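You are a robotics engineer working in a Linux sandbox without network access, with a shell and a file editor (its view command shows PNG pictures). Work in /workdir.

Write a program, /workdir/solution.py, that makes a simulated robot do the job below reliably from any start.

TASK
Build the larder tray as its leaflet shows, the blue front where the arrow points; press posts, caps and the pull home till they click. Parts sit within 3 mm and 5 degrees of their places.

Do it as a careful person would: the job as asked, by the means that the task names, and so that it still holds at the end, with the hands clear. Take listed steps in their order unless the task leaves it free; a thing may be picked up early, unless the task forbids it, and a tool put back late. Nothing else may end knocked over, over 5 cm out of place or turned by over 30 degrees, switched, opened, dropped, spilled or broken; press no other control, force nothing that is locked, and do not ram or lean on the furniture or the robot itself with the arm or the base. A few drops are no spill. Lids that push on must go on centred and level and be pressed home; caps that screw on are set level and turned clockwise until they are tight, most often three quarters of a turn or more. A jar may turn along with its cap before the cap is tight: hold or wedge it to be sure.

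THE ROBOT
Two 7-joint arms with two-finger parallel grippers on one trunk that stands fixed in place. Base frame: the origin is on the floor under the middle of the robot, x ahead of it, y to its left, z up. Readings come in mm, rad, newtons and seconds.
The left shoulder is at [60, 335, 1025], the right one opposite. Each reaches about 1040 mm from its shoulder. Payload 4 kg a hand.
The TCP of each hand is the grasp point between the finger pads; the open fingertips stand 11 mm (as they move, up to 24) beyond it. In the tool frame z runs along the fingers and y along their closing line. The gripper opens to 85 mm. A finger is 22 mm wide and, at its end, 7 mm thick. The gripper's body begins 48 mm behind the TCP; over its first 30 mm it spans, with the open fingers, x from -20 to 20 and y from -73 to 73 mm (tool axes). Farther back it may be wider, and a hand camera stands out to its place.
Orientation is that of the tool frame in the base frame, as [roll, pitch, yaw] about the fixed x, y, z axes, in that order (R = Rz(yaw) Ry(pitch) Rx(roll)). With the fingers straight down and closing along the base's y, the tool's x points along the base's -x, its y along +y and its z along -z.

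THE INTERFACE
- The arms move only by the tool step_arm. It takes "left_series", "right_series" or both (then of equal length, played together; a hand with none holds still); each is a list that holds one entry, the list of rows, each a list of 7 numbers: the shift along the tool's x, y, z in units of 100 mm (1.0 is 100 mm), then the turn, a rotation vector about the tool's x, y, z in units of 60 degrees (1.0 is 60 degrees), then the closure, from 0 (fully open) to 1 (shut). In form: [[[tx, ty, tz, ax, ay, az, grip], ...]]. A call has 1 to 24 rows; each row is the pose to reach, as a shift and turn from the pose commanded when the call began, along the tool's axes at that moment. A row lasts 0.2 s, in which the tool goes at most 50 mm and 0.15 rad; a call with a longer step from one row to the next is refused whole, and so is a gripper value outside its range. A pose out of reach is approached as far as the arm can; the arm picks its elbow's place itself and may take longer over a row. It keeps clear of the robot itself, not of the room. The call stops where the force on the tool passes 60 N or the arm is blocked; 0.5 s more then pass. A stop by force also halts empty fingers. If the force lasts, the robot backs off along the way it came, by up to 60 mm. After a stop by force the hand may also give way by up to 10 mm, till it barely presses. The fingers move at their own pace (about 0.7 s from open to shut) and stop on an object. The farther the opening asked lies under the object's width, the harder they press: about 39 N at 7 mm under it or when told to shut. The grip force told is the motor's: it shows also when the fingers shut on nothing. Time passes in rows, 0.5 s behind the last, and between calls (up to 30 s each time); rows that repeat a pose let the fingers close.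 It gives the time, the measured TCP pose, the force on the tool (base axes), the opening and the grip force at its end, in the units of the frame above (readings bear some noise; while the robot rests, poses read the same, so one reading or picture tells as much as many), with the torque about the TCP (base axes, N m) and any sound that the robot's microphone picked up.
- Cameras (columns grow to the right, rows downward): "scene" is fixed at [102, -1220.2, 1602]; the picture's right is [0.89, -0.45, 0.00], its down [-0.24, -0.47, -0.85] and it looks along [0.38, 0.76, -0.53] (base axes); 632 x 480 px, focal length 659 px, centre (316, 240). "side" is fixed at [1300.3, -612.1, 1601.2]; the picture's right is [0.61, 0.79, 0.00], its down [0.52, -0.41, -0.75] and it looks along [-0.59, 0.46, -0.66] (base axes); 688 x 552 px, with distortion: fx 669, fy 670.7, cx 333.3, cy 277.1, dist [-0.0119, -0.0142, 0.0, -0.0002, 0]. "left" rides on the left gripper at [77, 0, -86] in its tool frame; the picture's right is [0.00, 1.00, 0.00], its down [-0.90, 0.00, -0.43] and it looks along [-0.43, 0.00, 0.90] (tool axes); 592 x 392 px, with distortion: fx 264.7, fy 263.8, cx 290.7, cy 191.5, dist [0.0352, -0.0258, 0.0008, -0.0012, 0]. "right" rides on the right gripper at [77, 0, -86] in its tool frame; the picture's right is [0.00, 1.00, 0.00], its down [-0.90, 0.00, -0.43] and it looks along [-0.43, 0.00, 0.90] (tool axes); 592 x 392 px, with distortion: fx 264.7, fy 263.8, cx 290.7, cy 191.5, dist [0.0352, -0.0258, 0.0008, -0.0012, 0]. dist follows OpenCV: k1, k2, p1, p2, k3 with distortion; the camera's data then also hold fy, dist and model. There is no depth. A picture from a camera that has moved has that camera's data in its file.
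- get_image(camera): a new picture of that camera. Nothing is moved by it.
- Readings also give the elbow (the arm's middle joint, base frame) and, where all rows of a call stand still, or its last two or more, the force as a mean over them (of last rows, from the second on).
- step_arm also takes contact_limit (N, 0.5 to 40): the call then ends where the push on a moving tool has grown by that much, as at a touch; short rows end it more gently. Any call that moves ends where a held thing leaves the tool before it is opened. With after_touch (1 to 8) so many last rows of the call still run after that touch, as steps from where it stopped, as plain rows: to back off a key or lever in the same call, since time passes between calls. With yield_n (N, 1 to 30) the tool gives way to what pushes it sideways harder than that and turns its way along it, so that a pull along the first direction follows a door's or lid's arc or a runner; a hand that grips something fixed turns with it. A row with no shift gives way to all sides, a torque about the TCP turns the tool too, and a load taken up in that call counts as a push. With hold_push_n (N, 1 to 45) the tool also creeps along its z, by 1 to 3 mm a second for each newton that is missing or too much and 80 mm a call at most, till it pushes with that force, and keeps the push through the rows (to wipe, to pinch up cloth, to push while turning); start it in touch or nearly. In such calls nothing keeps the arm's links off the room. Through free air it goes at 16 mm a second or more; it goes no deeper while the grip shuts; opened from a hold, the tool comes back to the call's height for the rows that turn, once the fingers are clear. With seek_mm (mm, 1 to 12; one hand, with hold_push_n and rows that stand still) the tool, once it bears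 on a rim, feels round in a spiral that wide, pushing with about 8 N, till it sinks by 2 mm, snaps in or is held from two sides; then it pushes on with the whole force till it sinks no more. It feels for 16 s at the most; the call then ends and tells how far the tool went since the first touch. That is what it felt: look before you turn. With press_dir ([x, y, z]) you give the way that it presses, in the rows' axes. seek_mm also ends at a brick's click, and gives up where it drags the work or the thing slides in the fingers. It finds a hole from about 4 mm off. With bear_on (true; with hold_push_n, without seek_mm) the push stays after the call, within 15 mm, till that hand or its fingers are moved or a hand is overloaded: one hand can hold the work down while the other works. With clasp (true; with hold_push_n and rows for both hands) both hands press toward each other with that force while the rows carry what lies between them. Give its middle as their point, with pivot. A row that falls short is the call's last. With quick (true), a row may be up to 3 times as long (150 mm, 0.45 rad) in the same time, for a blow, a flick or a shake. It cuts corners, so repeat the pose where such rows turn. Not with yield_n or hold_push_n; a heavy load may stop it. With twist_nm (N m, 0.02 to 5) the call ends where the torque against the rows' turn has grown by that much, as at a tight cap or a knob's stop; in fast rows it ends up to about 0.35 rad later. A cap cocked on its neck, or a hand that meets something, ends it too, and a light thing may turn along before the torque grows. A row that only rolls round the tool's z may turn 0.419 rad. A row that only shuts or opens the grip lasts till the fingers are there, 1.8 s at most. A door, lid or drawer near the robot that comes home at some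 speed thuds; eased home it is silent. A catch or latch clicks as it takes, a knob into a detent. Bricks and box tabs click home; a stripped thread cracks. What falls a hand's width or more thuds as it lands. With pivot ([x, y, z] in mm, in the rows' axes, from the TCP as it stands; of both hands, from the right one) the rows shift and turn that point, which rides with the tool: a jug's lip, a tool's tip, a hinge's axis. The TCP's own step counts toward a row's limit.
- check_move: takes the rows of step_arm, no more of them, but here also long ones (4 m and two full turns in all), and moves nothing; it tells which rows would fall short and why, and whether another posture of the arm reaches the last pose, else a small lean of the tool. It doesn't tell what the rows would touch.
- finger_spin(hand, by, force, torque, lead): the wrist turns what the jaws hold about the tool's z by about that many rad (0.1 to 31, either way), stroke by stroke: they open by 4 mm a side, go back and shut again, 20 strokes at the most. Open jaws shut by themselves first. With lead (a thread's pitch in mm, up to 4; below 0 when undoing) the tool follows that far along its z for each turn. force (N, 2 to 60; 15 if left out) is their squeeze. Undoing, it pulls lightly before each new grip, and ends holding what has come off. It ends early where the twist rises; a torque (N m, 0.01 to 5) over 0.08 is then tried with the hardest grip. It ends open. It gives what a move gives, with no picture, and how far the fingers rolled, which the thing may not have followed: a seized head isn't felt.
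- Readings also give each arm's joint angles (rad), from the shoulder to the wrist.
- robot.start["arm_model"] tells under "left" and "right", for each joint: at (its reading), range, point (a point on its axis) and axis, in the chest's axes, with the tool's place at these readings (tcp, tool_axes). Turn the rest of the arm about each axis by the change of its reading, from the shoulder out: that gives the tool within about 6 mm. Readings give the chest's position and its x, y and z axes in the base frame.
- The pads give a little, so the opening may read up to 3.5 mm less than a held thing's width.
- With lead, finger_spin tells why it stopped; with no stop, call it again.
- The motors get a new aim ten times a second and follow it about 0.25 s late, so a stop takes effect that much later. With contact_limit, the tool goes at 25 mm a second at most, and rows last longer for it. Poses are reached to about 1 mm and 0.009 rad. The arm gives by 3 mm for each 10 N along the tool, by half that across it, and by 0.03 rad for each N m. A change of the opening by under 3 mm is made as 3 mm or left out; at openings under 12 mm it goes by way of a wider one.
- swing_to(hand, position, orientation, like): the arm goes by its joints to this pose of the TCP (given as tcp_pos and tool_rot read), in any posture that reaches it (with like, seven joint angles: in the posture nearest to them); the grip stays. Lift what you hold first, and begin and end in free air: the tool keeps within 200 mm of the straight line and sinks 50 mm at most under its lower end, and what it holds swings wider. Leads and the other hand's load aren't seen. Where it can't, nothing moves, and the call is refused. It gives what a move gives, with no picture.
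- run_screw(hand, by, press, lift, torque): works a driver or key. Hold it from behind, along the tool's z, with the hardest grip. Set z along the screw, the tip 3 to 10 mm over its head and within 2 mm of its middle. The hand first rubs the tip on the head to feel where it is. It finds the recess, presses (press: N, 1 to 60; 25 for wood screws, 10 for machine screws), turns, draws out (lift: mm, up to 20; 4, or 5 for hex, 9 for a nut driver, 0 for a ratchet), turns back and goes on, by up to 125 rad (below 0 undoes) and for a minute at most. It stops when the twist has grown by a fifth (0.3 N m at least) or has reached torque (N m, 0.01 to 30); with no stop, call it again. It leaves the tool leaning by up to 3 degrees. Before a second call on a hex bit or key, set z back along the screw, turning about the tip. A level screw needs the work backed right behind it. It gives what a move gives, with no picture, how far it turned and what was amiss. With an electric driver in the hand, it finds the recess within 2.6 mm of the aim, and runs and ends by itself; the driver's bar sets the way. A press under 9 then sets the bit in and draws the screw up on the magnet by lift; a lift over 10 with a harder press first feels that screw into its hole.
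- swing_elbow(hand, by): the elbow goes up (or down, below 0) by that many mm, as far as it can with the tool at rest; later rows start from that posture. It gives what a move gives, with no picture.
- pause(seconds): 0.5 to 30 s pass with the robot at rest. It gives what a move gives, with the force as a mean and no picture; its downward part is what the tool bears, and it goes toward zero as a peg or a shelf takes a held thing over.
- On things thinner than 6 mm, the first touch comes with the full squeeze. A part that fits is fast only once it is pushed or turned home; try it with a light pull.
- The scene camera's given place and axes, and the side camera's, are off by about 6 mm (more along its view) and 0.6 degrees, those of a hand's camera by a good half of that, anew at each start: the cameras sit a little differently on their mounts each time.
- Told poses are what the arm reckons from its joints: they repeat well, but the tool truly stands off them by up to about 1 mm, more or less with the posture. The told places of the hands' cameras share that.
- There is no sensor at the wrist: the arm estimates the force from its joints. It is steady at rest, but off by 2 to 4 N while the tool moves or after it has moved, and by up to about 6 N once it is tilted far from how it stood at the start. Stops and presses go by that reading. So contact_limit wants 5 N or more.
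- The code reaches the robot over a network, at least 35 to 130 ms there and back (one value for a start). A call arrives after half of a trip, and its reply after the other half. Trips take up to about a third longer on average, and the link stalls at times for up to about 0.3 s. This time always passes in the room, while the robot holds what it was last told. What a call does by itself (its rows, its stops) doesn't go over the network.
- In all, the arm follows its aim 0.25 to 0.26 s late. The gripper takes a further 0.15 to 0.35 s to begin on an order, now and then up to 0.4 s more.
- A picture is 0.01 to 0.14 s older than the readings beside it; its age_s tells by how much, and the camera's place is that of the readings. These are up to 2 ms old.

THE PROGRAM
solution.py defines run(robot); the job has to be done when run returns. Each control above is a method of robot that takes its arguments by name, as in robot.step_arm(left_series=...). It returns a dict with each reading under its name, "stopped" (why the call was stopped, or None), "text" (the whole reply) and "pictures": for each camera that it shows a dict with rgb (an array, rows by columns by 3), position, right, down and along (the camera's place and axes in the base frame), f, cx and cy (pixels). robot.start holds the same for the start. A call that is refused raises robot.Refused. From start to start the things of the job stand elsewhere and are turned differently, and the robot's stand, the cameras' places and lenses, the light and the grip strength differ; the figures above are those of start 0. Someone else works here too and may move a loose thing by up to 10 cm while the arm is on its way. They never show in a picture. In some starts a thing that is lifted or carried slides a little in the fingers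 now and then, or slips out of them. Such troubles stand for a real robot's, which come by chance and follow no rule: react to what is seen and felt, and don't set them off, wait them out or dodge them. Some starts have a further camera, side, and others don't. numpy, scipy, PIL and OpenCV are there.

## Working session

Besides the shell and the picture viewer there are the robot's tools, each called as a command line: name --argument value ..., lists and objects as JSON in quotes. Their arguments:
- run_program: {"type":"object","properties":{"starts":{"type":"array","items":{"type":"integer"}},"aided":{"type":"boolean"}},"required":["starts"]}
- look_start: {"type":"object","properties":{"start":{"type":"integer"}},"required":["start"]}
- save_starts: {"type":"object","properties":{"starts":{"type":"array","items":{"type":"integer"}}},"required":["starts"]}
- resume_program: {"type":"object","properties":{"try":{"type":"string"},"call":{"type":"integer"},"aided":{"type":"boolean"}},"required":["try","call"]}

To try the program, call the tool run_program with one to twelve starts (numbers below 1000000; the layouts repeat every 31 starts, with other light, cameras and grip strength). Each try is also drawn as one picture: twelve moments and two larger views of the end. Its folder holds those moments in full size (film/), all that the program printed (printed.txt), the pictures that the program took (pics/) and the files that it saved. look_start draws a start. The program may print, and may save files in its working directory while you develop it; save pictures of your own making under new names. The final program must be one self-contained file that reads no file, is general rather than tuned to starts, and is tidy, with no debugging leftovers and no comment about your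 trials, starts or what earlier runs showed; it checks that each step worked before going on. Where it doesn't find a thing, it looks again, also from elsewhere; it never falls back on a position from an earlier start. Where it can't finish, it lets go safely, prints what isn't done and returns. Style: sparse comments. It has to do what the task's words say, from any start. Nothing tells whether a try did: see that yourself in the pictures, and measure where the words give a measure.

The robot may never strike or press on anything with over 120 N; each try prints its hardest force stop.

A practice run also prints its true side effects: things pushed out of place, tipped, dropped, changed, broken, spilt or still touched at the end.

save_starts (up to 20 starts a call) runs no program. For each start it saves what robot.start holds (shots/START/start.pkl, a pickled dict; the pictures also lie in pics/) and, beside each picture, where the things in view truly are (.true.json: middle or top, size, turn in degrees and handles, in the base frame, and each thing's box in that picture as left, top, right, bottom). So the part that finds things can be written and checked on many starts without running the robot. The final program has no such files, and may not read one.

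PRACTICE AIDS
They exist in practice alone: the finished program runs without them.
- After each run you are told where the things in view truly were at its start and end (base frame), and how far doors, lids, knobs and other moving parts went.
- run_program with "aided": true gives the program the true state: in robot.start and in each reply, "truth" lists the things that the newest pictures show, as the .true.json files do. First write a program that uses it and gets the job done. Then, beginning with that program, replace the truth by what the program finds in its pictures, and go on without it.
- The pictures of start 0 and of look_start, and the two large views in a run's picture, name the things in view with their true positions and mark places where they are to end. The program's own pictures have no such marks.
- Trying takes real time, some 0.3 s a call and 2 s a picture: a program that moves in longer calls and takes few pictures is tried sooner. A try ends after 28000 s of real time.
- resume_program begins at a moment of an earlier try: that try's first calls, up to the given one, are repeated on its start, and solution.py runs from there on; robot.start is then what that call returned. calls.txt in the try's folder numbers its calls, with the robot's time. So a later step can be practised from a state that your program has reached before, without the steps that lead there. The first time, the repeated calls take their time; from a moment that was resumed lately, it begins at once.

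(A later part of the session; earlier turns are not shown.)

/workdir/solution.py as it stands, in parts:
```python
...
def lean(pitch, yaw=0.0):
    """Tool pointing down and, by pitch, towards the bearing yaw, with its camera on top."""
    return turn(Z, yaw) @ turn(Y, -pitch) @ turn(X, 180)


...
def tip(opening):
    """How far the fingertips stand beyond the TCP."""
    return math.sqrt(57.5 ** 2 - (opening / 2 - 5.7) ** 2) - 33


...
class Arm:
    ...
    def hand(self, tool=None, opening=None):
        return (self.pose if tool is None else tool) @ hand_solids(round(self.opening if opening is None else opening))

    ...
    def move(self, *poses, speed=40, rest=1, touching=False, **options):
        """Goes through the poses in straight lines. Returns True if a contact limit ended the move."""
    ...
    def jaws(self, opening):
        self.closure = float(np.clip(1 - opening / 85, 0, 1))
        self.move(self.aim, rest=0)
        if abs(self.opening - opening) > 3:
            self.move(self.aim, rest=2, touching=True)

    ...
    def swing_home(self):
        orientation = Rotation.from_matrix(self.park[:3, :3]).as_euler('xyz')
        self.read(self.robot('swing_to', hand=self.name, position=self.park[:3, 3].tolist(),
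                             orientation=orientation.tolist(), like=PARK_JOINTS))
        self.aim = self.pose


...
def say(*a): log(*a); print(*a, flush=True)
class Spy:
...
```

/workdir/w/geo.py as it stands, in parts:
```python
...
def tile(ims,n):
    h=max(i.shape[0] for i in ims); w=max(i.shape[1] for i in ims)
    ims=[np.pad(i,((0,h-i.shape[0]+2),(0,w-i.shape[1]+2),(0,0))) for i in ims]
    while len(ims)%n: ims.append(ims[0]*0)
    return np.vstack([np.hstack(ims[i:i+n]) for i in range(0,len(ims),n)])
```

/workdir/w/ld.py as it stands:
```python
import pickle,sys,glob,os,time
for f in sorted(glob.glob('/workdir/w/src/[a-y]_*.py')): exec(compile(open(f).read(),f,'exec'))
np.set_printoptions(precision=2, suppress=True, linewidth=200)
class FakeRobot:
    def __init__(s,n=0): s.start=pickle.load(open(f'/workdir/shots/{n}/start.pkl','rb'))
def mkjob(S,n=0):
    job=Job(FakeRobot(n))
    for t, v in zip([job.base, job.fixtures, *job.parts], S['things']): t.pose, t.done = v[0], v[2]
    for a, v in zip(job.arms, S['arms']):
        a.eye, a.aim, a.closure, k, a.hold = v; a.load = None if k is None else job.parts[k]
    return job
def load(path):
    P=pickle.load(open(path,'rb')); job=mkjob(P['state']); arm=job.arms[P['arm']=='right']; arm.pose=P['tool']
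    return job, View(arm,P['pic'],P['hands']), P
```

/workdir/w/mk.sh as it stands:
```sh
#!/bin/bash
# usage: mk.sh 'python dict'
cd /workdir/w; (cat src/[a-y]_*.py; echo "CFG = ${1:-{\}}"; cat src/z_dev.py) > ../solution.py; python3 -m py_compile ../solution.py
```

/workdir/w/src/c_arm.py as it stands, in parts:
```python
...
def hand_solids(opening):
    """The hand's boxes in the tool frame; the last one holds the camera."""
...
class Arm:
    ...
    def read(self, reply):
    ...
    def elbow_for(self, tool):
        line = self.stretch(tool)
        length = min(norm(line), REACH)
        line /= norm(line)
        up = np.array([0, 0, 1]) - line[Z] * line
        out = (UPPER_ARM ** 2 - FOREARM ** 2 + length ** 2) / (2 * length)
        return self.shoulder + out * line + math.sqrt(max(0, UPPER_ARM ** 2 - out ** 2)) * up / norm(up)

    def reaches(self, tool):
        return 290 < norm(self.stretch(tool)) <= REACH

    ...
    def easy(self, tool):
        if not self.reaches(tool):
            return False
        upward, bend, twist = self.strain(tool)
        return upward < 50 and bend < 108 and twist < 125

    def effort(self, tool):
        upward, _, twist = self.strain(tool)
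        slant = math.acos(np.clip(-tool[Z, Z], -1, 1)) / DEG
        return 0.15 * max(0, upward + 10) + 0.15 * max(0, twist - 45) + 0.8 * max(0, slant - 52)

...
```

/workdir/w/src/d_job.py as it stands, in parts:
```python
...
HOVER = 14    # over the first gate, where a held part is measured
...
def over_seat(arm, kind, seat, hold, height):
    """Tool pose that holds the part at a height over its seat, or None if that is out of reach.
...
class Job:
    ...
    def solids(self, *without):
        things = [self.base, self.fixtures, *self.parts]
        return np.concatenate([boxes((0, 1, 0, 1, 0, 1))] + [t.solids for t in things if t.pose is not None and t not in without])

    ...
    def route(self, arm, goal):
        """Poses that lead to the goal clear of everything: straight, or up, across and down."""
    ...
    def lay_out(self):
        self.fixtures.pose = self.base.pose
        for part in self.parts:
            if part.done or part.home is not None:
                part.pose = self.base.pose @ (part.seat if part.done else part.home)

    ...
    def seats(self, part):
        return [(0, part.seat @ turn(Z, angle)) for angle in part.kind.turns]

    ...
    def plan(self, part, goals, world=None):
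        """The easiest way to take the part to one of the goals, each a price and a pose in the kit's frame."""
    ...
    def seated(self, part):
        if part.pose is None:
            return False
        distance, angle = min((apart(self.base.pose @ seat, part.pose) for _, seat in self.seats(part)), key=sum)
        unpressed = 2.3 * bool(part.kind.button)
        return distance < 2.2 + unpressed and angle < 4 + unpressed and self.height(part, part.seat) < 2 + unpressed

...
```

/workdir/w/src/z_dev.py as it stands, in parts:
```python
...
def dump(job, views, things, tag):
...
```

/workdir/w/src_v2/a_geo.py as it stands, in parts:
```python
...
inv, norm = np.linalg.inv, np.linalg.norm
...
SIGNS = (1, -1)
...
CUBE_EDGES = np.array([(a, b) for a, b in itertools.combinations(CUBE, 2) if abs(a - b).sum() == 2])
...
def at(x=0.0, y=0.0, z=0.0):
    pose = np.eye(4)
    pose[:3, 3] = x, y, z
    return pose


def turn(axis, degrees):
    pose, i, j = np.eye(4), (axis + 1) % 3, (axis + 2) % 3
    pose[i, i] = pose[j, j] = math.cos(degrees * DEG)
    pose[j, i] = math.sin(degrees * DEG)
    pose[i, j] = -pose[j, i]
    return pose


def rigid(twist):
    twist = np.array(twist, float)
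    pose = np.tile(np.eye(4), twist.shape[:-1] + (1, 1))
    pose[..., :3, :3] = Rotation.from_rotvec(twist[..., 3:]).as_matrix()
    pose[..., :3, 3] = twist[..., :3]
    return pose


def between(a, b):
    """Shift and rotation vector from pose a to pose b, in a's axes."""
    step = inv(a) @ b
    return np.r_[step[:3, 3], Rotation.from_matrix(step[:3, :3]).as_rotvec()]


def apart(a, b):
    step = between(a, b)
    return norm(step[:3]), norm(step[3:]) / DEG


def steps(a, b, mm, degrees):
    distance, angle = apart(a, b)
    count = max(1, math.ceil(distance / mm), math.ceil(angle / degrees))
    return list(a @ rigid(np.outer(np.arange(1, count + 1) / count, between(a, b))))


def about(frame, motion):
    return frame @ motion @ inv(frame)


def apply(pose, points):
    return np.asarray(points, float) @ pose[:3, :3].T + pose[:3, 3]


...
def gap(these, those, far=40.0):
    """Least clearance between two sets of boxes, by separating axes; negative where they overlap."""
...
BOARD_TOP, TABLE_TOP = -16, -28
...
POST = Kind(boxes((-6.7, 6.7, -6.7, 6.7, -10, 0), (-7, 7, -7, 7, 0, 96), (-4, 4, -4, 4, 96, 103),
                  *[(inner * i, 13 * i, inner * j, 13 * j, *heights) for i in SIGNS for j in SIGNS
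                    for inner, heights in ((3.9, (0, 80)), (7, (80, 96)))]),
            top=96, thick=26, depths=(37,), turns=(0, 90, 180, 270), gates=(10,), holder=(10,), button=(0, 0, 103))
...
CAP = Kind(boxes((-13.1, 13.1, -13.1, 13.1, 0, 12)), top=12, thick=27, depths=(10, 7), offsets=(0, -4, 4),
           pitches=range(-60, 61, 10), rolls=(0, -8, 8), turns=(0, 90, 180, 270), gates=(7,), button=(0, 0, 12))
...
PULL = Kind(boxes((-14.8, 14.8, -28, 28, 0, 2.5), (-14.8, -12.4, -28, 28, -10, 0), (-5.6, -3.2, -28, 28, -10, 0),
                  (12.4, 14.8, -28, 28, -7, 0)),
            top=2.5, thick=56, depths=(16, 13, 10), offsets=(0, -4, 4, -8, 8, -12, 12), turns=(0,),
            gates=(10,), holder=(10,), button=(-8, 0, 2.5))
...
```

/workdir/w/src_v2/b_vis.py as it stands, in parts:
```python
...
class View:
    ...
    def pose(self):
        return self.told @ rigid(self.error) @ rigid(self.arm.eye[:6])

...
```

View /workdir/w/tmp.jpg

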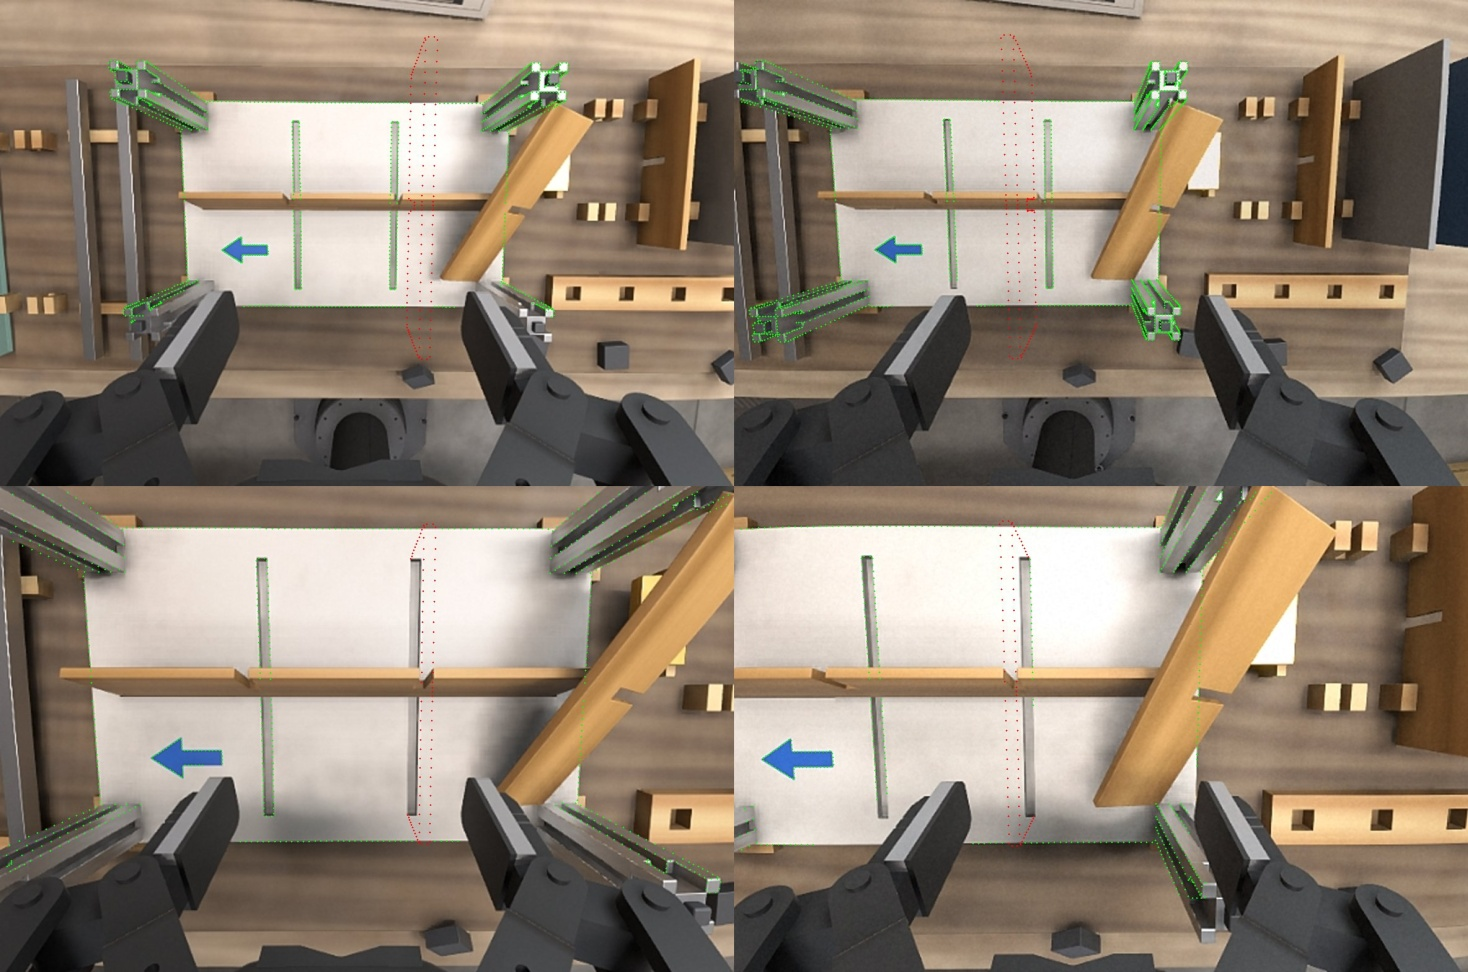

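```bash
cd /workdir; python3 -m pip list 2>/dev/null | head -40; which gcc g++ cc clang; cat > w/t21.py <<'E'
exec(open('/workdir/w/ld.py').read())
job,v,P=load('/workdir/runs/027_start1007/p0281.pkl') if os.path.exists('/workdir/runs/027_start1007/p0281.pkl') else load(sorted(glob.glob('/workdir/runs/027_start1007/p028*.pkl'))[0])
part=job.parts[5]
for a in job.arms: a.pose=a.aim
job.arms[0].elbow=job.arms[0].elbow_for(job.arms[0].aim)
pl=job.plan(part,job.seats(part)); arm=pl.arm
arm.aim=arm.pose=at(z=28)@part.pose@pl.approach; arm.load=part; arm.hold=inv(pl.grip); arm.opening=6
goal=at(z=64)@job.base.pose@pl.goal@pl.grip
for p in job.route(arm,goal): print(p[:3,3], round(gap(p@arm.hold@part.kind.solids, job.solids(part)),1))
E
python3 w/t21.py
```

```text
[ 728.97 -242.44  871.53] 40.0
[ 728.97 -242.44  909.03] 40.0
[ 728.97 -242.44  934.03] 40.0
[ 720.51 -205.06  934.03] 40.0
[ 712.06 -167.69  934.03] 21.2
[ 703.61 -130.31  934.03] 13.0
[695.15 -92.94 934.03] 21.6
[686.7  -55.56 934.03] 40.0
[681.07 -30.64 934.03] 40.0
[681.07 -30.64 899.83] 36.9
[681.07 -30.64 877.03] 14.1which: no gcc in (/usr/local/sbin:/usr/local/bin:/usr/sbin:/usr/bin:/sbin:/bin)
which: no g++ in (/usr/local/sbin:/usr/local/bin:/usr/sbin:/usr/bin:/sbin:/bin)
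which: no cc in (/usr/local/sbin:/usr/local/bin:/usr/sbin:/usr/bin:/sbin:/bin)
which: no clang in (/usr/local/sbin:/usr/local/bin:/usr/sbin:/usr/bin:/sbin:/bin)
```

```bash
cd /workdir; python3 - <<'E'
import importlib,sys
print(sys.version)
for m in ['numpy','scipy','cv2','PIL','numba','matplotlib','sklearn']:
    try: print(m, importlib.import_module(m).__version__)
    except Exception as e: print(m,'no')
E
free -g | head -2; sed -n 1,12p runs/027_start1007/log.txt | cut -c1-200; grep -n "fit\[" runs/027_start1007/log.txt | sed -n 20,40p | cut -c1-190
```

```text
3.13.15 (main, Aug  5 2026, 12:25:43) [GCC 15.3.0]
numpy 2.3.5
scipy 1.16.1
cv2 4.12.0
PIL 12.3.0
numba no
matplotlib no
sklearn no
               total        used        free      shared  buff/cache   available
Mem:               3           0           3           0           0           3
[714.92  19.58 767.31] -0.051840443995499946 [array([ 3.32,  0.14, -3.03]), array([ 4.28, -0.84, -1.67])]
  cap[42-51] spot [-189.  -82.  -12.] q [0.87] [-189.14  -81.37  -11.75] up [-0.64  0.    0.77] 
  cap[51-60] spot [-176. -433.  -12.] q [0.96] [-175.88 -431.11   -9.79] up [ 0.02 -0.01  1.  ] 
  cap[60-69] spot [-162. -294.  -12.] q [0.87] [-161.29 -294.01   -9.54] up [ 0.02 -0.01  1.  ] 
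  cap[69-78] spot [-151. -203.  -12.] q [0.93] [-151.2  -205.09   -9.83] up [0. 0. 1.] 
  plan cap 1: left cost 22 pitch 20 dir [ 0.82  0.18 -0.54] tcp [-0.   -0.98 28.29] roll 0 strain [-4. 56. 92.] goal [-150.    0.  -16.] (0.3s)
  plan cap 2: right cost 11 pitch 20 dir [ 0.26  0.21 -0.94] tcp [ 0.    4.98 28.29] roll 0 strain [-18.  25.  54.] goal [-150.    0.  -16.] (0.2s)
  plan cap 3: right cost 8 pitch 20 dir [ 0.32  0.04 -0.95] tcp [ 4.98 -0.   28.29] roll 0 strain [-6.  6.  2.] goal [-150.    0.  -16.] (0.2s)
  plan cap 4: left cost 8 pitch 20 dir [ 0.33 -0.06 -0.94] tcp [ 0.    4.98 28.29] roll 0 strain [-42.  45.  35.] goal [-150.    0.  -16.] (0.2s)
== post 1 call 78 t=115.2 real=122 robot=106
  plan post 1: left cost 6 pitch 25 dir [-0.   -0.42 -0.91] tcp [ 0.    2.41 85.43] roll 0 strain [-59.  67.  38.] goal [ 90. 150.   0.] (0.0s)
  fit[85] t=133 post 1 q=0.78/0.91 moved[ 0.1  -0.29 -0.15  0.    0.   -0.03]  
43:  fit[268] t=376 long divider q=0.91/0.91 moved[ 0.09 -0.43 -0.28 -0.3   0.01  0.06] seat[-0.47  0.01 -0.33 -0.14 -0.08 -0.04] 
44:  fit[273] t=382 long divider q=0.95/0.98 moved[-0.33 -0.36 -0.19 -0.19 -0.05 -0.03] seat[-0.51 -0.3  -0.19 -0.19 -0.05 -0.02] 
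47:  fit[281] t=395 cross divider 1 q=0.88/0.92 moved[-0.15  0.04 -0.15  0.   -0.    0.04]  
52:  fit[302] t=426 cross divider 1 q=0.38/0.92 moved[0. 0. 0. 0. 0. 0.] seat[  1.09  -1.93 118.73  -0.19  -0.11   0.06] 
53:  fit[312] t=442 cross divider 1 q=0.60/0.91 moved[-0.  0.  0.  0.  0.  0.] seat[ 0.2   0.27 -0.    0.    0.    0.1 ] 
54:  fit[318] t=447 cross divider 1 q=0.65/0.84 moved[0. 0. 0. 0. 0. 0.]  
58:  fit[329] t=464 cross divider 1 q=0.59/0.92 moved[-0.  0.  0.  0. -0. -0.] seat[ 0.11  0.45 -0.    0.    0.    0.12] 
59:  fit[335] t=469 cross divider 1 q=0.49/0.83 moved[ 0.  0.  0.  0. -0. -0.]  
63:  fit[346] t=486 cross divider 1 q=0.58/0.91 moved[ 0.  0.  0.  0. -0. -0.] seat[ 0.24  0.46 -0.    0.    0.    0.11] 
64:  fit[352] t=491 cross divider 1 q=0.64/0.85 moved[ 0. -0.  0.  0. -0. -0.]  
68:  fit[363] t=508 cross divider 1 q=0.00/0.93 moved[0. 0. 0. 0. 0. 0.] seat[ 0.3   0.26 -0.    0.    0.    0.1 ] 
69:  fit[369] t=513 cross divider 1 q=0.53/0.82 moved[-0.  0.  0.  0.  0.  0.]  
73:  fit[380] t=530 cross divider 1 q=0.58/0.91 moved[-0. -0.  0. -0.  0. -0.] seat[ 0.27  0.33 -0.    0.    0.    0.11] 
74:  fit[386] t=535 cross divider 1 q=0.93/0.86 moved[ -0.6  -55.19   0.22  -3.34  -0.02  -0.24]  
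```

```bash
cd /workdir; cat > w/drop.py <<'E'
exec(open('/workdir/w/ld.py').read())
from scipy import ndimage
RES=2.0; LO=np.array([-300,-640,-50.]); HI=np.array([260,640,170.])
def scene(yc,k):
    job=Job(FakeRobot(0)); job.base.pose=at(715,yc,768)
    for p in job.parts[:k]: p.done=True
    job.lay_out()
    spots=[(-150,-300),(-165,-220),(-150,-100),(-160,-400)]
    for p,s in zip([p for p in job.parts if p.kind is CAP],spots):
        if not p.done: p.pose=job.base.pose@at(*s,BOARD_TOP)
    for a in job.arms: a.aim=a.pose=a.park; a.elbow=a.elbow_for(a.park); a.opening=85
    return job
def sdf_of(job,part):
    S=inv(job.base.pose)@job.solids(part)[1:]
    shape=((HI-LO)/RES).astype(int)+1; D=np.full(shape,10,np.float32)
    for i,b in enumerate(S):
        c=b[:3,3].copy(); h=abs(b[:3,:3]).sum(1)
        if h[1]>800: c[0]=137.5; h[0]=362.5; h[1]=598
        a=np.clip(((c-h-10-LO)/RES).astype(int),0,shape); e=np.clip(((c+h+10-LO)/RES).astype(int)+2,0,shape)
        q=[(abs(LO[j]+RES*np.arange(a[j],e[j])-c[j])-h[j]).astype(np.float32) for j in range(3)]
        qx,qy,qz=q[0][:,None,None],q[1][None,:,None],q[2][None,None,:]
        d=np.sqrt(np.maximum(qx,0)**2+np.maximum(qy,0)**2+np.maximum(qz,0)**2)+np.minimum(np.maximum(np.maximum(qx,qy),qz),0)
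        sl=tuple(slice(x,y) for x,y in zip(a,e)); D[sl]=np.minimum(D[sl],d)
    return D
def spheres(kind):
    out=[]; r=2.5 if kind is not PULL else 1.2
    for b in kind.solids:
        c=b[:3,3]; h=np.maximum(abs(b[:3,:3]).sum(1)-r,0)
        ax=[np.linspace(-x,x,1 if x<1 else max(2,int(2*x/7)+2)) for x in h]
        g=np.stack(np.meshgrid(*ax,indexing='ij'),-1).reshape(-1,3)
        out.append(g+c)
    return np.concatenate(out),r
def simulate(D,kind,poses,vels,T=1.3,dt=4e-4,mu=0.6):
    P,r=spheres(kind); com=P.mean(0); P=P-com
    I=(np.eye(3)*((P**2).sum(1).mean()+r*r)-P.T@P/len(P)); Ii=inv(I)
    R=poses[:,:3,:3].copy(); x=poses[:,:3,3]+R@com; v=vels.copy(); n=len(x)
    w=np.random.default_rng(1).normal(size=(n,3))*0.7; top=np.array(D.shape)-2
    for s in range(int(T/dt)):
        if s%8==0:
            W=np.einsum('nij,pj->npi',R,P)+x[:,None]
            g=np.clip(np.rint((W-LO)/RES).astype(int),0,top); bi,pi=np.nonzero(D[g[...,0],g[...,1],g[...,2]]<r+6)
        rr=np.einsum('kij,kj->ki',R[bi],P[pi]); u=np.clip((rr+x[bi]-LO)/RES,0,top); g=u.astype(int); f=u-g
        C=np.stack([D[g[:,0]+a,g[:,1]+b,g[:,2]+c] for a in(0,1) for b in(0,1) for c in(0,1)],1).reshape(-1,2,2,2)
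        wx,wy,wz=[np.stack([1-f[:,j],f[:,j]],1) for j in range(3)]
        Cz=(C*wz[:,None,None]).sum(3); Cyz=(Cz*wy[:,None]).sum(2); d=r-(Cyz*wx).sum(1); m=d>0
        F=np.zeros((n,3)); Tq=np.zeros((n,3))
        if m.any():
            N=np.stack([Cyz[m,1]-Cyz[m,0],((Cz[m,:,1]-Cz[m,:,0])*wx[m]).sum(1),(((C[m,:,:,1]-C[m,:,:,0])*wy[m,None]).sum(2)*wx[m]).sum(1)],1)
            N/=norm(N,axis=1,keepdims=True)+1e-9; b=bi[m]; q=rr[m]; cnt=np.bincount(b,minlength=n)[b]
            vp=v[b]+np.cross(w[b],q); vn=(vp*N).sum(1); vt=vp-vn[:,None]*N
            fn=np.maximum(1.2e5*d[m]-450*vn,0)/cnt; sp=norm(vt,axis=1)+1e-9
            ft=np.minimum(mu*fn,600*sp/cnt); Fp=fn[:,None]*N-vt*(ft/sp)[:,None]; Tp=np.cross(q,Fp)
            for j in range(3): F[:,j]=np.bincount(b,Fp[:,j],n); Tq[:,j]=np.bincount(b,Tp[:,j],n)
        v+=dt*(F+[0,0,-9810]); wl=np.einsum('nji,nj->ni',R,w)
        w+=dt*np.einsum('nij,nj->ni',R,(np.einsum('nji,nj->ni',R,Tq)-np.cross(wl,wl@I))@Ii)
        gone=x[:,2]<-45; v[gone]=0; w[gone]=0
        x+=dt*v; R=Rotation.from_rotvec(w*dt).as_matrix()@R
    out=np.tile(np.eye(4),(n,1,1)); out[:,:3,:3]=R; out[:,:3,3]=x-R@com
    return out
def carry(job,part):
    pl=job.plan(part,job.seats(part)); arm=pl.arm
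    t0=part.pose@pl.approach; arm.aim=arm.pose=at(z=28)@t0; arm.load=part; arm.hold=inv(pl.grip); arm.opening=part.kind.thick
    goal=over_seat(arm,part.kind,job.base.pose@pl.goal,arm.hold,part.kind.gates[0]+HOVER)
    path=steps(t0,arm.aim,7,9)+job.route(arm,goal); arm.load=None
    return [inv(job.base.pose)@p@inv(pl.grip) for p in [t0]+path]
if __name__=='__main__':
    rng=np.random.default_rng(0); out={}
    for k in [int(a) for a in sys.argv[2:]]:
        poses=[];vels=[];meta=[]
        for yc in (-130,-30,70):
            job=scene(yc,k); part=job.parts[k]; path=carry(job,part)
            for t in np.linspace(1.5,len(path)-1.01,12):
                i=int(t); st=between(path[i],path[i+1]); poses.append(path[i]@rigid(st*(t-i))); vels.append((path[i+1][:3,3]-path[i][:3,3])/0.2); meta.append(yc)
        t=time.time(); end=simulate(sdf_of(job,part),part.kind,np.array(poses),np.array(vels))
        out[k]=list(zip(meta,poses,end)); print(k,part.name,round(time.time()-t),flush=True)
        pickle.dump(out,open(sys.argv[1],'wb'))
E
export OMP_NUM_THREADS=1 OPENBLAS_NUM_THREADS=1; (python3 w/drop.py w/dropsA.pkl 0 1 2 3 4 5 6 7 8 > w/dA.txt 2>&1 &); python3 w/drop.py w/dropsB.pkl 9 10 11 12 13 14 15 16 17 2>&1 | tail -12; sleep 20; cat w/dA.txt
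```

```text
9 back panel 4
10 front panel 3
11 rail 1 3
12 rail 2 3
13 cap 1 3
14 cap 2 3
15 cap 3 3
16 cap 4 3
17 pull 4
0 post 1 4
1 post 2 3
2 post 3 5
3 post 4 4
4 long divider 11
5 cross divider 1 3
6 cross divider 2 3
```

```bash
cd /workdir; cat w/dA.txt | tail -3; cat > w/t22.py <<'E'
exec(open('/workdir/w/drop.py').read().split("if __name__")[0])
D={**pickle.load(open('/workdir/w/dropsA.pkl','rb')),**pickle.load(open('/workdir/w/dropsB.pkl','rb'))}
def draw(job,part,pose,size=(300,200)):
    im=np.full((size[1],size[0],3),255,np.uint8); c=apply(pose,(part.kind.low+part.kind.high)/2)
    R=(turn(X,-50)@turn(Z,75))[:3,:3]
    pr=lambda P:(((P-c)@R.T)[...,:2]*[0.75,-0.75]+np.array(size)/2)
    S=inv(job.base.pose)@job.solids(part)[1:]
    for b in S:
        if abs(b[:3,:3]).max()>300 and abs(b[1,:3]).max()!=447: continue
        for e in pr(apply(b,CUBE_EDGES)): cv2.line(im,tuple(e[0].astype(int)),tuple(e[1].astype(int)),(150,150,150),1)
    for b in pose@part.kind.solids:
        for e in pr(apply(b,CUBE_EDGES)): cv2.line(im,tuple(e[0].astype(int)),tuple(e[1].astype(int)),(0,0,220),1)
    return im
if __name__=='__main__':
  for k in sorted(D):
    job=scene(-30,k); part=job.parts[k]; kind=part.kind; s=[]
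    for yc,a,b in D[k]:
        c=apply(b,(kind.low+kind.high)/2)
        if part.home is not None and max(apart(part.home,b))<9: s.append('H'); continue
        ax=Y if kind.thick==6 else Z if kind in(POST,CAP,PULL) else X
        s.append(f'{c[0]:.0f},{c[1]:.0f},{c[2]:.0f}/{math.degrees(math.acos(min(1,abs(b[2,ax])))):.0f}')
    if k in(0,4,6,7,9,10,11,13,15,17): print(part.name,' '.join(s[:24]))
E
python3 w/t22.py
```

```text
6 cross divider 2 3
7 side pane 1 4
8 side pane 2 4
post 1 -90,-241,53/0 -91,-242,53/1 -90,-241,53/2 -72,-138,13/90 -61,-89,13/90 15,-57,13/90 22,-1,13/90 50,40,13/90 43,98,13/90 81,146,13/90 98,196,19/83 94,215,21/74 -89,-241,53/0 -88,-241,53/0 -73,-167,12/81 -61,-184,41/2 7,-90,13/90 19,-39,13/90 36,13,13/90 47,62,13/90 73,103,13/90 82,150,13/90 186,161,-15/90 160,158,-4/75
long divider H H H -19,299,3/11 -3,267,10/0 -25,162,7/3 -13,122,7/2 10,88,6/2 -28,5,3/0 -1,4,2/0 -22,2,3/0 22,1,2/0 H H H -22,299,3/11 -17,228,11/1 -25,163,7/3 -10,127,8/2 -16,64,3/0 22,21,2/0 12,-5,2/0 22,-2,2/0 23,-0,2/0
cross divider 2 H H H H 45,-235,9/14 20,-176,9/12 13,-132,57/32 23,-62,47/1 17,9,39/26 1,45,45/89 0,51,25/84 0,52,25/81 H H H H 36,-233,9/13 18,-184,10/12 5,-132,50/33 33,-69,43/30 25,8,37/24 0,45,45/89 -0,51,25/84 -0,50,25/86
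side pane 1 H H H H 1,359,4/0 29,250,11/0 44,175,41/34 58,148,54/74 57,86,87/27 58,15,66/16 90,0,29/89 90,0,29/89 H H H -22,341,5/0 -20,315,5/0 10,306,8/3 28,185,14/55 42,139,16/21 44,101,46/30 51,34,48/0 85,-1,62/35 91,0,29/89
back panel H H H H 47,-321,4/0 39,-302,4/0 45,-254,7/9 9,-208,16/32 -4,-182,26/28 31,-68,55/6 0,-149,47/89 -0,-149,47/89 H H H H 38,-388,33/58 27,-301,4/0 35,-254,7/9 27,-209,18/33 -4,-174,29/72 12,-135,66/21 4,-171,111/38 -0,-149,47/89
front panel H H H 50,-468,-9/21 74,-293,4/0 32,-209,18/33 23,-203,19/36 6,-44,53/5 18,24,53/5 -2,106,68/28 17,198,8/6 -0,151,47/89 H H H H 34,-273,4/0 31,-208,16/19 30,-167,38/86 4,-44,53/8 -1,39,60/11 -0,111,66/26 12,135,39/47 -0,151,47/89
rail 1 H H H H 2,223,14/82 -15,229,13/88 31,143,98/68 45,110,83/69 78,62,62/85 167,-11,-14/87 73,10,59/84 90,-0,86/90 H H H H -10,248,8/83 16,186,62/67 52,123,88/69 44,109,83/70 70,70,61/85 79,30,61/84 62,7,57/85 90,-0,86/90
cap 1 -150,-300,-10/0 -150,-301,-10/0 -151,-301,-10/0 -150,-299,-10/0 -123,-250,-10/0 -89,-202,-10/0 -48,-114,6/0 -25,-18,6/0 28,21,6/0 60,95,6/0 91,156,108/41 89,155,108/40 -150,-300,-10/0 -149,-300,-10/0 -148,-300,-10/0 -154,-290,-10/0 -123,-253,-10/0 -83,-198,-10/0 -44,-106,6/0 -22,-18,6/0 24,27,6/0 60,92,6/0 90,155,108/40 85,151,108/40
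cap 3 -150,-100,-10/0 -150,-100,-10/0 -150,-100,-10/0 -150,-100,-10/0 -150,-102,-10/0 -150,-98,-10/0 -134,-40,-10/0 -128,8,-10/0 -142,62,-10/0 -171,72,-10/0 -95,129,100/11 -87,187,-4/42 -150,-100,-10/0 -149,-100,-10/0 -149,-100,-10/0 -150,-100,-10/0 -153,-98,-10/0 -153,-103,-10/0 -131,-33,-10/0 -120,9,-10/0 -145,71,-10/0 -168,109,-10/0 -131,107,-10/0 -84,199,-10/0
pull H 44,-205,2/18 44,-205,2/18 44,-197,-4/43 37,-196,-10/0 33,-91,5/9 25,-50,46/13 67,13,5/9 29,106,15/90 51,116,6/0 8,224,-11/9 -0,159,89/9 H 44,-205,2/18 H 44,-205,2/36 43,-205,2/36 50,-91,5/9 36,-103,6/0 57,3,6/0 13,50,47/16 51,114,6/0 -8,192,-10/0 0,159,87/13
```

```bash
cd /workdir; cat > w/exp2.py <<'E'
def run(robot):
    global SPY, T0
    T0 = time.time(); SPY = Spy(robot); job = Job(SPY); L, R = job.arms
    for a in job.arms: a.swing_home()
    c = at(600, 0, 1020)
    for tag, A, B, wa, wb in [('90', lean(45, -90) @ turn(Z, 0), lean(45, 90) @ turn(Z, 0), 15, 15), ('90x', lean(45, -90) @ turn(Z, -90), lean(45, 90), 50, 15), ('opp', lean(75, -75) @ turn(Z, -70), lean(75, 75), 30, 65)]:
        L.jaws(wa); R.jaws(wb)
        ta = c @ at(0 if tag == 'opp' else 20) @ A @ at(z=-tip(wa)); tb = c @ at(0 if tag == 'opp' else -20) @ B @ at(z=-tip(wb))
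        try:
            L.move(ta); R.move(tb @ at(z=-80))
            for z in range(-40, 30, 8):
                g = gap(R.hand(tb @ at(z=z)), L.hand())
                if g < 2: break
                R.move(tb @ at(z=z), speed=10, contact_limit=8)
                say(tag, z, round(g, 1), 'off', round(apart(R.pose, tb @ at(z=z))[0], 1))
        except Setback as e: say(e)
        R.move(tb @ at(z=-80)); L.move(L.park); R.move(R.park)
E
w/mk.sh '{}'; cat w/exp2.py >> solution.py; python3 -m py_compile solution.py
```

```text
(no output)
```

run_program --starts '[0]' --aided true

```text
start 0: the program ran to its end; ended at 88 s after 39 calls; force stops 0; side effects: none; picture: runs/028_start0/film.png
truly, at the start (base frame, mm): side pane middle [695.0, 390.0, 785.0], turned 0.0 degrees; gallery rail middle [695.0, 235.0, 770.0], turned 0.0 degrees; side pane middle [695.0, 340.0, 785.0], turned 0.0 degrees; gallery rail middle [695.0, 187.0, 770.0], turned 0.0 degrees; front panel middle [763.0, -448.0, 803.0], turned -90.0 degrees; back panel middle [763.0, -396.0, 803.0], turned -90.0 degrees; long divider middle [695.0, 288.0, 781.0], turned 0.0 degrees; cross divider middle [763.0, -344.0, 781.0], turned -90.0 degrees; cross divider middle [763.0, -292.0, 781.0], turned -90.0 degrees; corner post middle [625.0, -271.0, 811.0], turned -90.0 degrees; post cap middle [550.0, -314.0, 758.0], turned -34.0 degrees; corner post middle [625.0, -327.0, 811.0], turned -90.0 degrees; post cap middle [558.0, -206.0, 758.0], turned 123.0 degrees; corner post middle [625.0, -383.0, 811.0], turned -90.0 degrees; post cap middle [560.0, -386.0, 758.0], turned -90.0 degrees; corner post middle [625.0, -439.0, 811.0], turned -90.0 degrees
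truly, at the end (base frame, mm): side pane middle [695.0, 390.0, 785.0], turned 0.0 degrees; gallery rail middle [695.0, 235.0, 770.0], turned 0.0 degrees; side pane middle [695.0, 340.0, 785.0], turned 0.0 degrees; gallery rail middle [695.0, 187.0, 770.0], turned 0.0 degrees; front panel middle [763.0, -448.0, 803.0], turned -90.0 degrees; back panel middle [763.0, -396.0, 803.0], turned -90.0 degrees; long divider middle [695.0, 288.0, 781.0], turned 0.0 degrees; cross divider middle [763.0, -344.0, 781.0], turned -90.0 degrees; cross divider middle [763.0, -292.0, 781.0], turned -90.0 degrees; corner post middle [625.0, -271.0, 811.0], turned -90.0 degrees; post cap middle [550.0, -314.0, 758.0], turned -34.0 degrees; corner post middle [625.0, -327.0, 811.0], turned -90.0 degrees; post cap middle [558.0, -206.0, 758.0], turned 123.0 degrees; corner post middle [625.0, -383.0, 811.0], turned -90.0 degrees; post cap middle [560.0, -386.0, 758.0], turned -90.0 degrees; corner post middle [625.0, -439.0, 811.0], turned -90.0 degrees
90 -40 27.5 off 0.3
90 -32 20.2 off 0.4
90 -24 12.2 off 0.4
90 -16 6.1 off 0.3
90x -40 9.8 off 1.1
90x -32 6.8 off 0.5
90x -24 3.8 off 0.2
opp -40 30.5 off 0.5
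opp -32 25.3 off 0.6
opp -24 21.7 off 0.5
opp -16 18.5 off 0.5
opp -8 16.1 off 0.4
opp 0 13.7 off 0.3
opp 8 9.7 off 0.4
opp 16 9.7 off 0.2
opp 24 8.2 off 0.7
```

```bash
cd /workdir; cat > w/p_grip.py <<'E'
exec(open('/workdir/w/t22.py').read().split("if __name__")[0])
@dataclass(eq=False)
class Grip:
    cost: float
    pose: np.ndarray
    approach: np.ndarray
    width: float
    opening: float
PAD = np.array([(x, 0, -z) for x in np.linspace(-10, 10, 11) for z in np.r_[0.5:8, 9:37:2]])
PAD_AREA = np.where(PAD[:, Z] > -8, 2, 4)
def within(points, solids):
    return np.any([abs(apply(back, points)).max(-1) < 1 for back in inv(solids)], 0)
@functools.lru_cache(None)
def odd_grips(kind):
    rng, size, middle, found = np.random.default_rng(0), kind.high - kind.low, (kind.high + kind.low) / 2, []
    while len(found) < 8000:
        axis = rng.choice(np.nonzero(size < 62)[0])
        width, point = size[axis], np.where(np.arange(3) == axis, middle, rng.uniform(kind.low - 1, kind.high + 1))
        facing = (turn(Z, 90), at(), turn(X, 90))[axis] @ turn(Z, rng.choice((0, 180)))
        tips = at(*point) @ facing @ turn(Y, rng.choice((rng.uniform(0, 360), 90 * rng.integers(4))))
        touch = np.all([within(apply(tips @ at(y=s * (width / 2 - 1)), PAD), kind.solids) for s in SIGNS], 0)
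        area = PAD_AREA[touch].sum()
        if area < 60: continue
        patch = tips @ at(*np.average(PAD[touch], 0, PAD_AREA[touch]))
        roll = rng.normal() * (25 if width < 7 else 8) * rng.integers(2)
        pose, opening = tips @ at(z=-tip(width)), round(width + rng.uniform(6, 12) + 0.2 * abs(roll))
        approach = about(patch, turn(X, roll)) @ pose
        if abs(roll) < 40 and min(gap(approach @ hand_solids(opening), kind.solids), gap(pose @ hand_solids(round(width) + 4), kind.solids)) > 1.5:
            lever = norm(patch[:3, 3] - middle)
            found.append(Grip((2000 + 25 * lever) / area + 0.5 * abs(roll) + 0.1 * lever, pose, approach, width, opening))
    return sorted(found, key=lambda grip: grip.cost)
def rescue(job, part):
    world = job.solids(part); best = (math.inf, None, None); n = 0
    for g in odd_grips(part.kind):
        if g.cost > best[0]: break
        tool = part.pose @ g.approach
        if tool[Z, Z] > -0.25: continue
        arms = [a for a in job.arms if a.easy(tool) and a.reaches(tool @ at(z=-60)) and a.reaches(at(z=60) @ tool)]
        if not arms: continue
        room = gap(tool @ hand_solids(g.opening), world, 6)
        if room < 0.7: continue
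        room = min(room, gap(tool @ hand_solids(round(g.width)), world, 6), *(gap(tool @ at(z=-b) @ hand_solids(g.opening), world, 6) for b in (15, 35, 60)))
        if room < 0.7: continue
        lifts = [l for l in (np.array([0, 0, 1.]), -tool[:3, 2]) if all(gap(np.concatenate([at(*l * h) @ tool @ hand_solids(round(g.width)), at(*l * h) @ part.solids]), world, 6) > -1 for h in (8, 20, 35, 50, 70))]
        if not lifts: continue
        for a in arms:
            c = g.cost + a.effort(tool) + 2 * max(0, 4 - room)
            if c < best[0]: best = c, a, g
    return best
if __name__ == '__main__':
    ims = []
    for k in [int(a) for a in sys.argv[2:]]:
        t = time.time(); fails = 0; cs = []
        for i, (yc, a, b) in enumerate(D[k]):
            job = scene(yc, k); part = job.parts[k]; part.pose = job.base.pose @ b
            if part.home is not None and max(apart(part.home, b)) < 9 or job.seated(part): continue
            part.pose = at(z=max(0, -gap(part.solids, job.solids(part)))) @ part.pose
            c, arm, g = rescue(job, part); cs.append(c)
            if arm is None:
                fails += 1; im = draw(job, part, b); cv2.putText(im, f'{part.name} {i} {apply(b,(part.kind.low+part.kind.high)/2).round()}', (2, 12), 0, 0.4, (0, 0, 0)); ims.append(im)
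        print(part.name, 'fails', fails, 'of', len(cs), 'cost', np.percentile([c for c in cs if c < 1e9], (50, 90)).round(), round(time.time() - t), flush=True)
    while len(ims) % 5: ims.append(ims[0] * 0 + 255)
    if ims: cv2.imwrite(sys.argv[1], np.vstack([np.hstack(ims[i:i + 5]) for i in range(0, len(ims), 5)]))
E
export OMP_NUM_THREADS=1 OPENBLAS_NUM_THREADS=1; (python3 w/p_grip.py w/fA.png 0 1 2 3 4 5 6 7 8 > w/dA.txt 2>&1 &); python3 w/p_grip.py w/fB.png 9 10 11 12 13 14 15 16 17 2>&1 | tail -12; sleep 15; cat w/dA.txt
```

```text
Traceback (most recent call last):
  File "/workdir/w/p_grip.py", line 1, in <module>
    exec(open('/workdir/w/t22.py').read().split("if __name__")[0])
    ~~~~^^^^^^^^^^^^^^^^^^^^^^^^^^^^^^^^^^^^^^^^^^^^^^^^^^^^^^^^^^
  File "<string>", line 1
    exec(open('/workdir/w/drop.py').read().split("
                                                 ^
SyntaxError: unterminated string literal (detected at line 1)
Traceback (most recent call last):
  File "/workdir/w/p_grip.py", line 1, in <module>
    exec(open('/workdir/w/t22.py').read().split("if __name__")[0])
    ~~~~^^^^^^^^^^^^^^^^^^^^^^^^^^^^^^^^^^^^^^^^^^^^^^^^^^^^^^^^^^
  File "<string>", line 1
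    exec(open('/workdir/w/drop.py').read().split("
                                                 ^
SyntaxError: unterminated string literal (detected at line 1)
```

```bash
cd /workdir; sed -i '1s/.*/exec(open("\/workdir\/w\/drop.py").read().rsplit("\\nif __name__",1)[0])/' w/t22.py; sed -i '1s/.*/exec(open("\/workdir\/w\/t22.py").read().rsplit("\\nif __name__",1)[0])/' w/p_grip.py
export OMP_NUM_THREADS=1 OPENBLAS_NUM_THREADS=1; (python3 w/p_grip.py w/fA.png 0 1 2 3 4 5 6 7 8 > w/dA.txt 2>&1 &); python3 w/p_grip.py w/fB.png 9 10 11 12 13 14 15 16 17 2>&1 | tail -12; sleep 25; cat w/dA.txt
```

```text
back panel fails 8 of 20 cost [24. 69.] 12
front panel fails 12 of 24 cost [39. 61.] 7
rail 1 fails 2 of 24 cost [13. 43.] 9
rail 2 fails 1 of 26 cost [13. 24.] 4
cap 1 fails 11 of 36 cost [12. 21.] 11
cap 2 fails 6 of 36 cost [12. 24.] 8
cap 3 fails 1 of 36 cost [15. 17.] 8
cap 4 fails 2 of 36 cost [12. 22.] 7
pull fails 15 of 32 cost [36. 42.] 13
post 1 fails 2 of 36 cost [ 9. 11.] 14
post 2 fails 6 of 36 cost [ 9. 14.] 4
post 3 fails 0 of 36 cost [ 9. 12.] 6
post 4 fails 0 of 36 cost [10. 13.] 8
long divider fails 1 of 29 cost [32. 70.] 15
cross divider 1 fails 3 of 23 cost [15. 20.] 13
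cross divider 2 fails 1 of 25 cost [19. 23.] 4
side pane 1 fails 5 of 25 cost [21. 29.] 14
side pane 2 fails 4 of 28 cost [16. 25.] 9
```

View /workdir/w/fA.png

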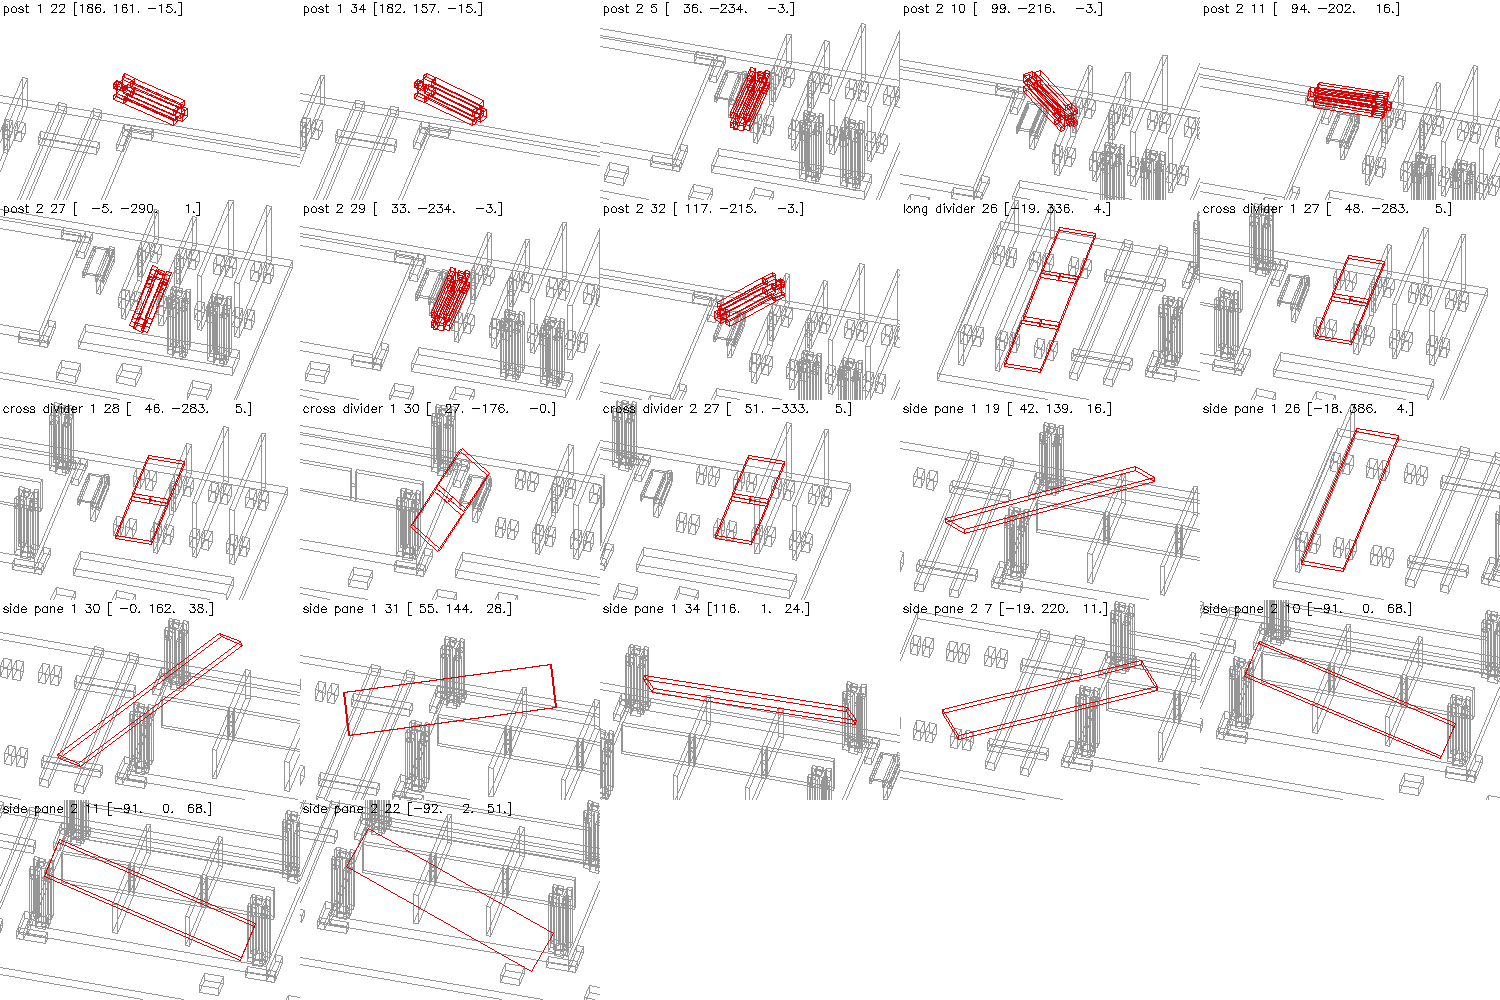

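```bash
cd /workdir; python3 -c "
import cv2
im=cv2.imread('w/fB.png'); print(im.shape); cv2.imwrite('w/tmp.png',im[:1000])"
```

```text
(2400, 1500, 3)
```

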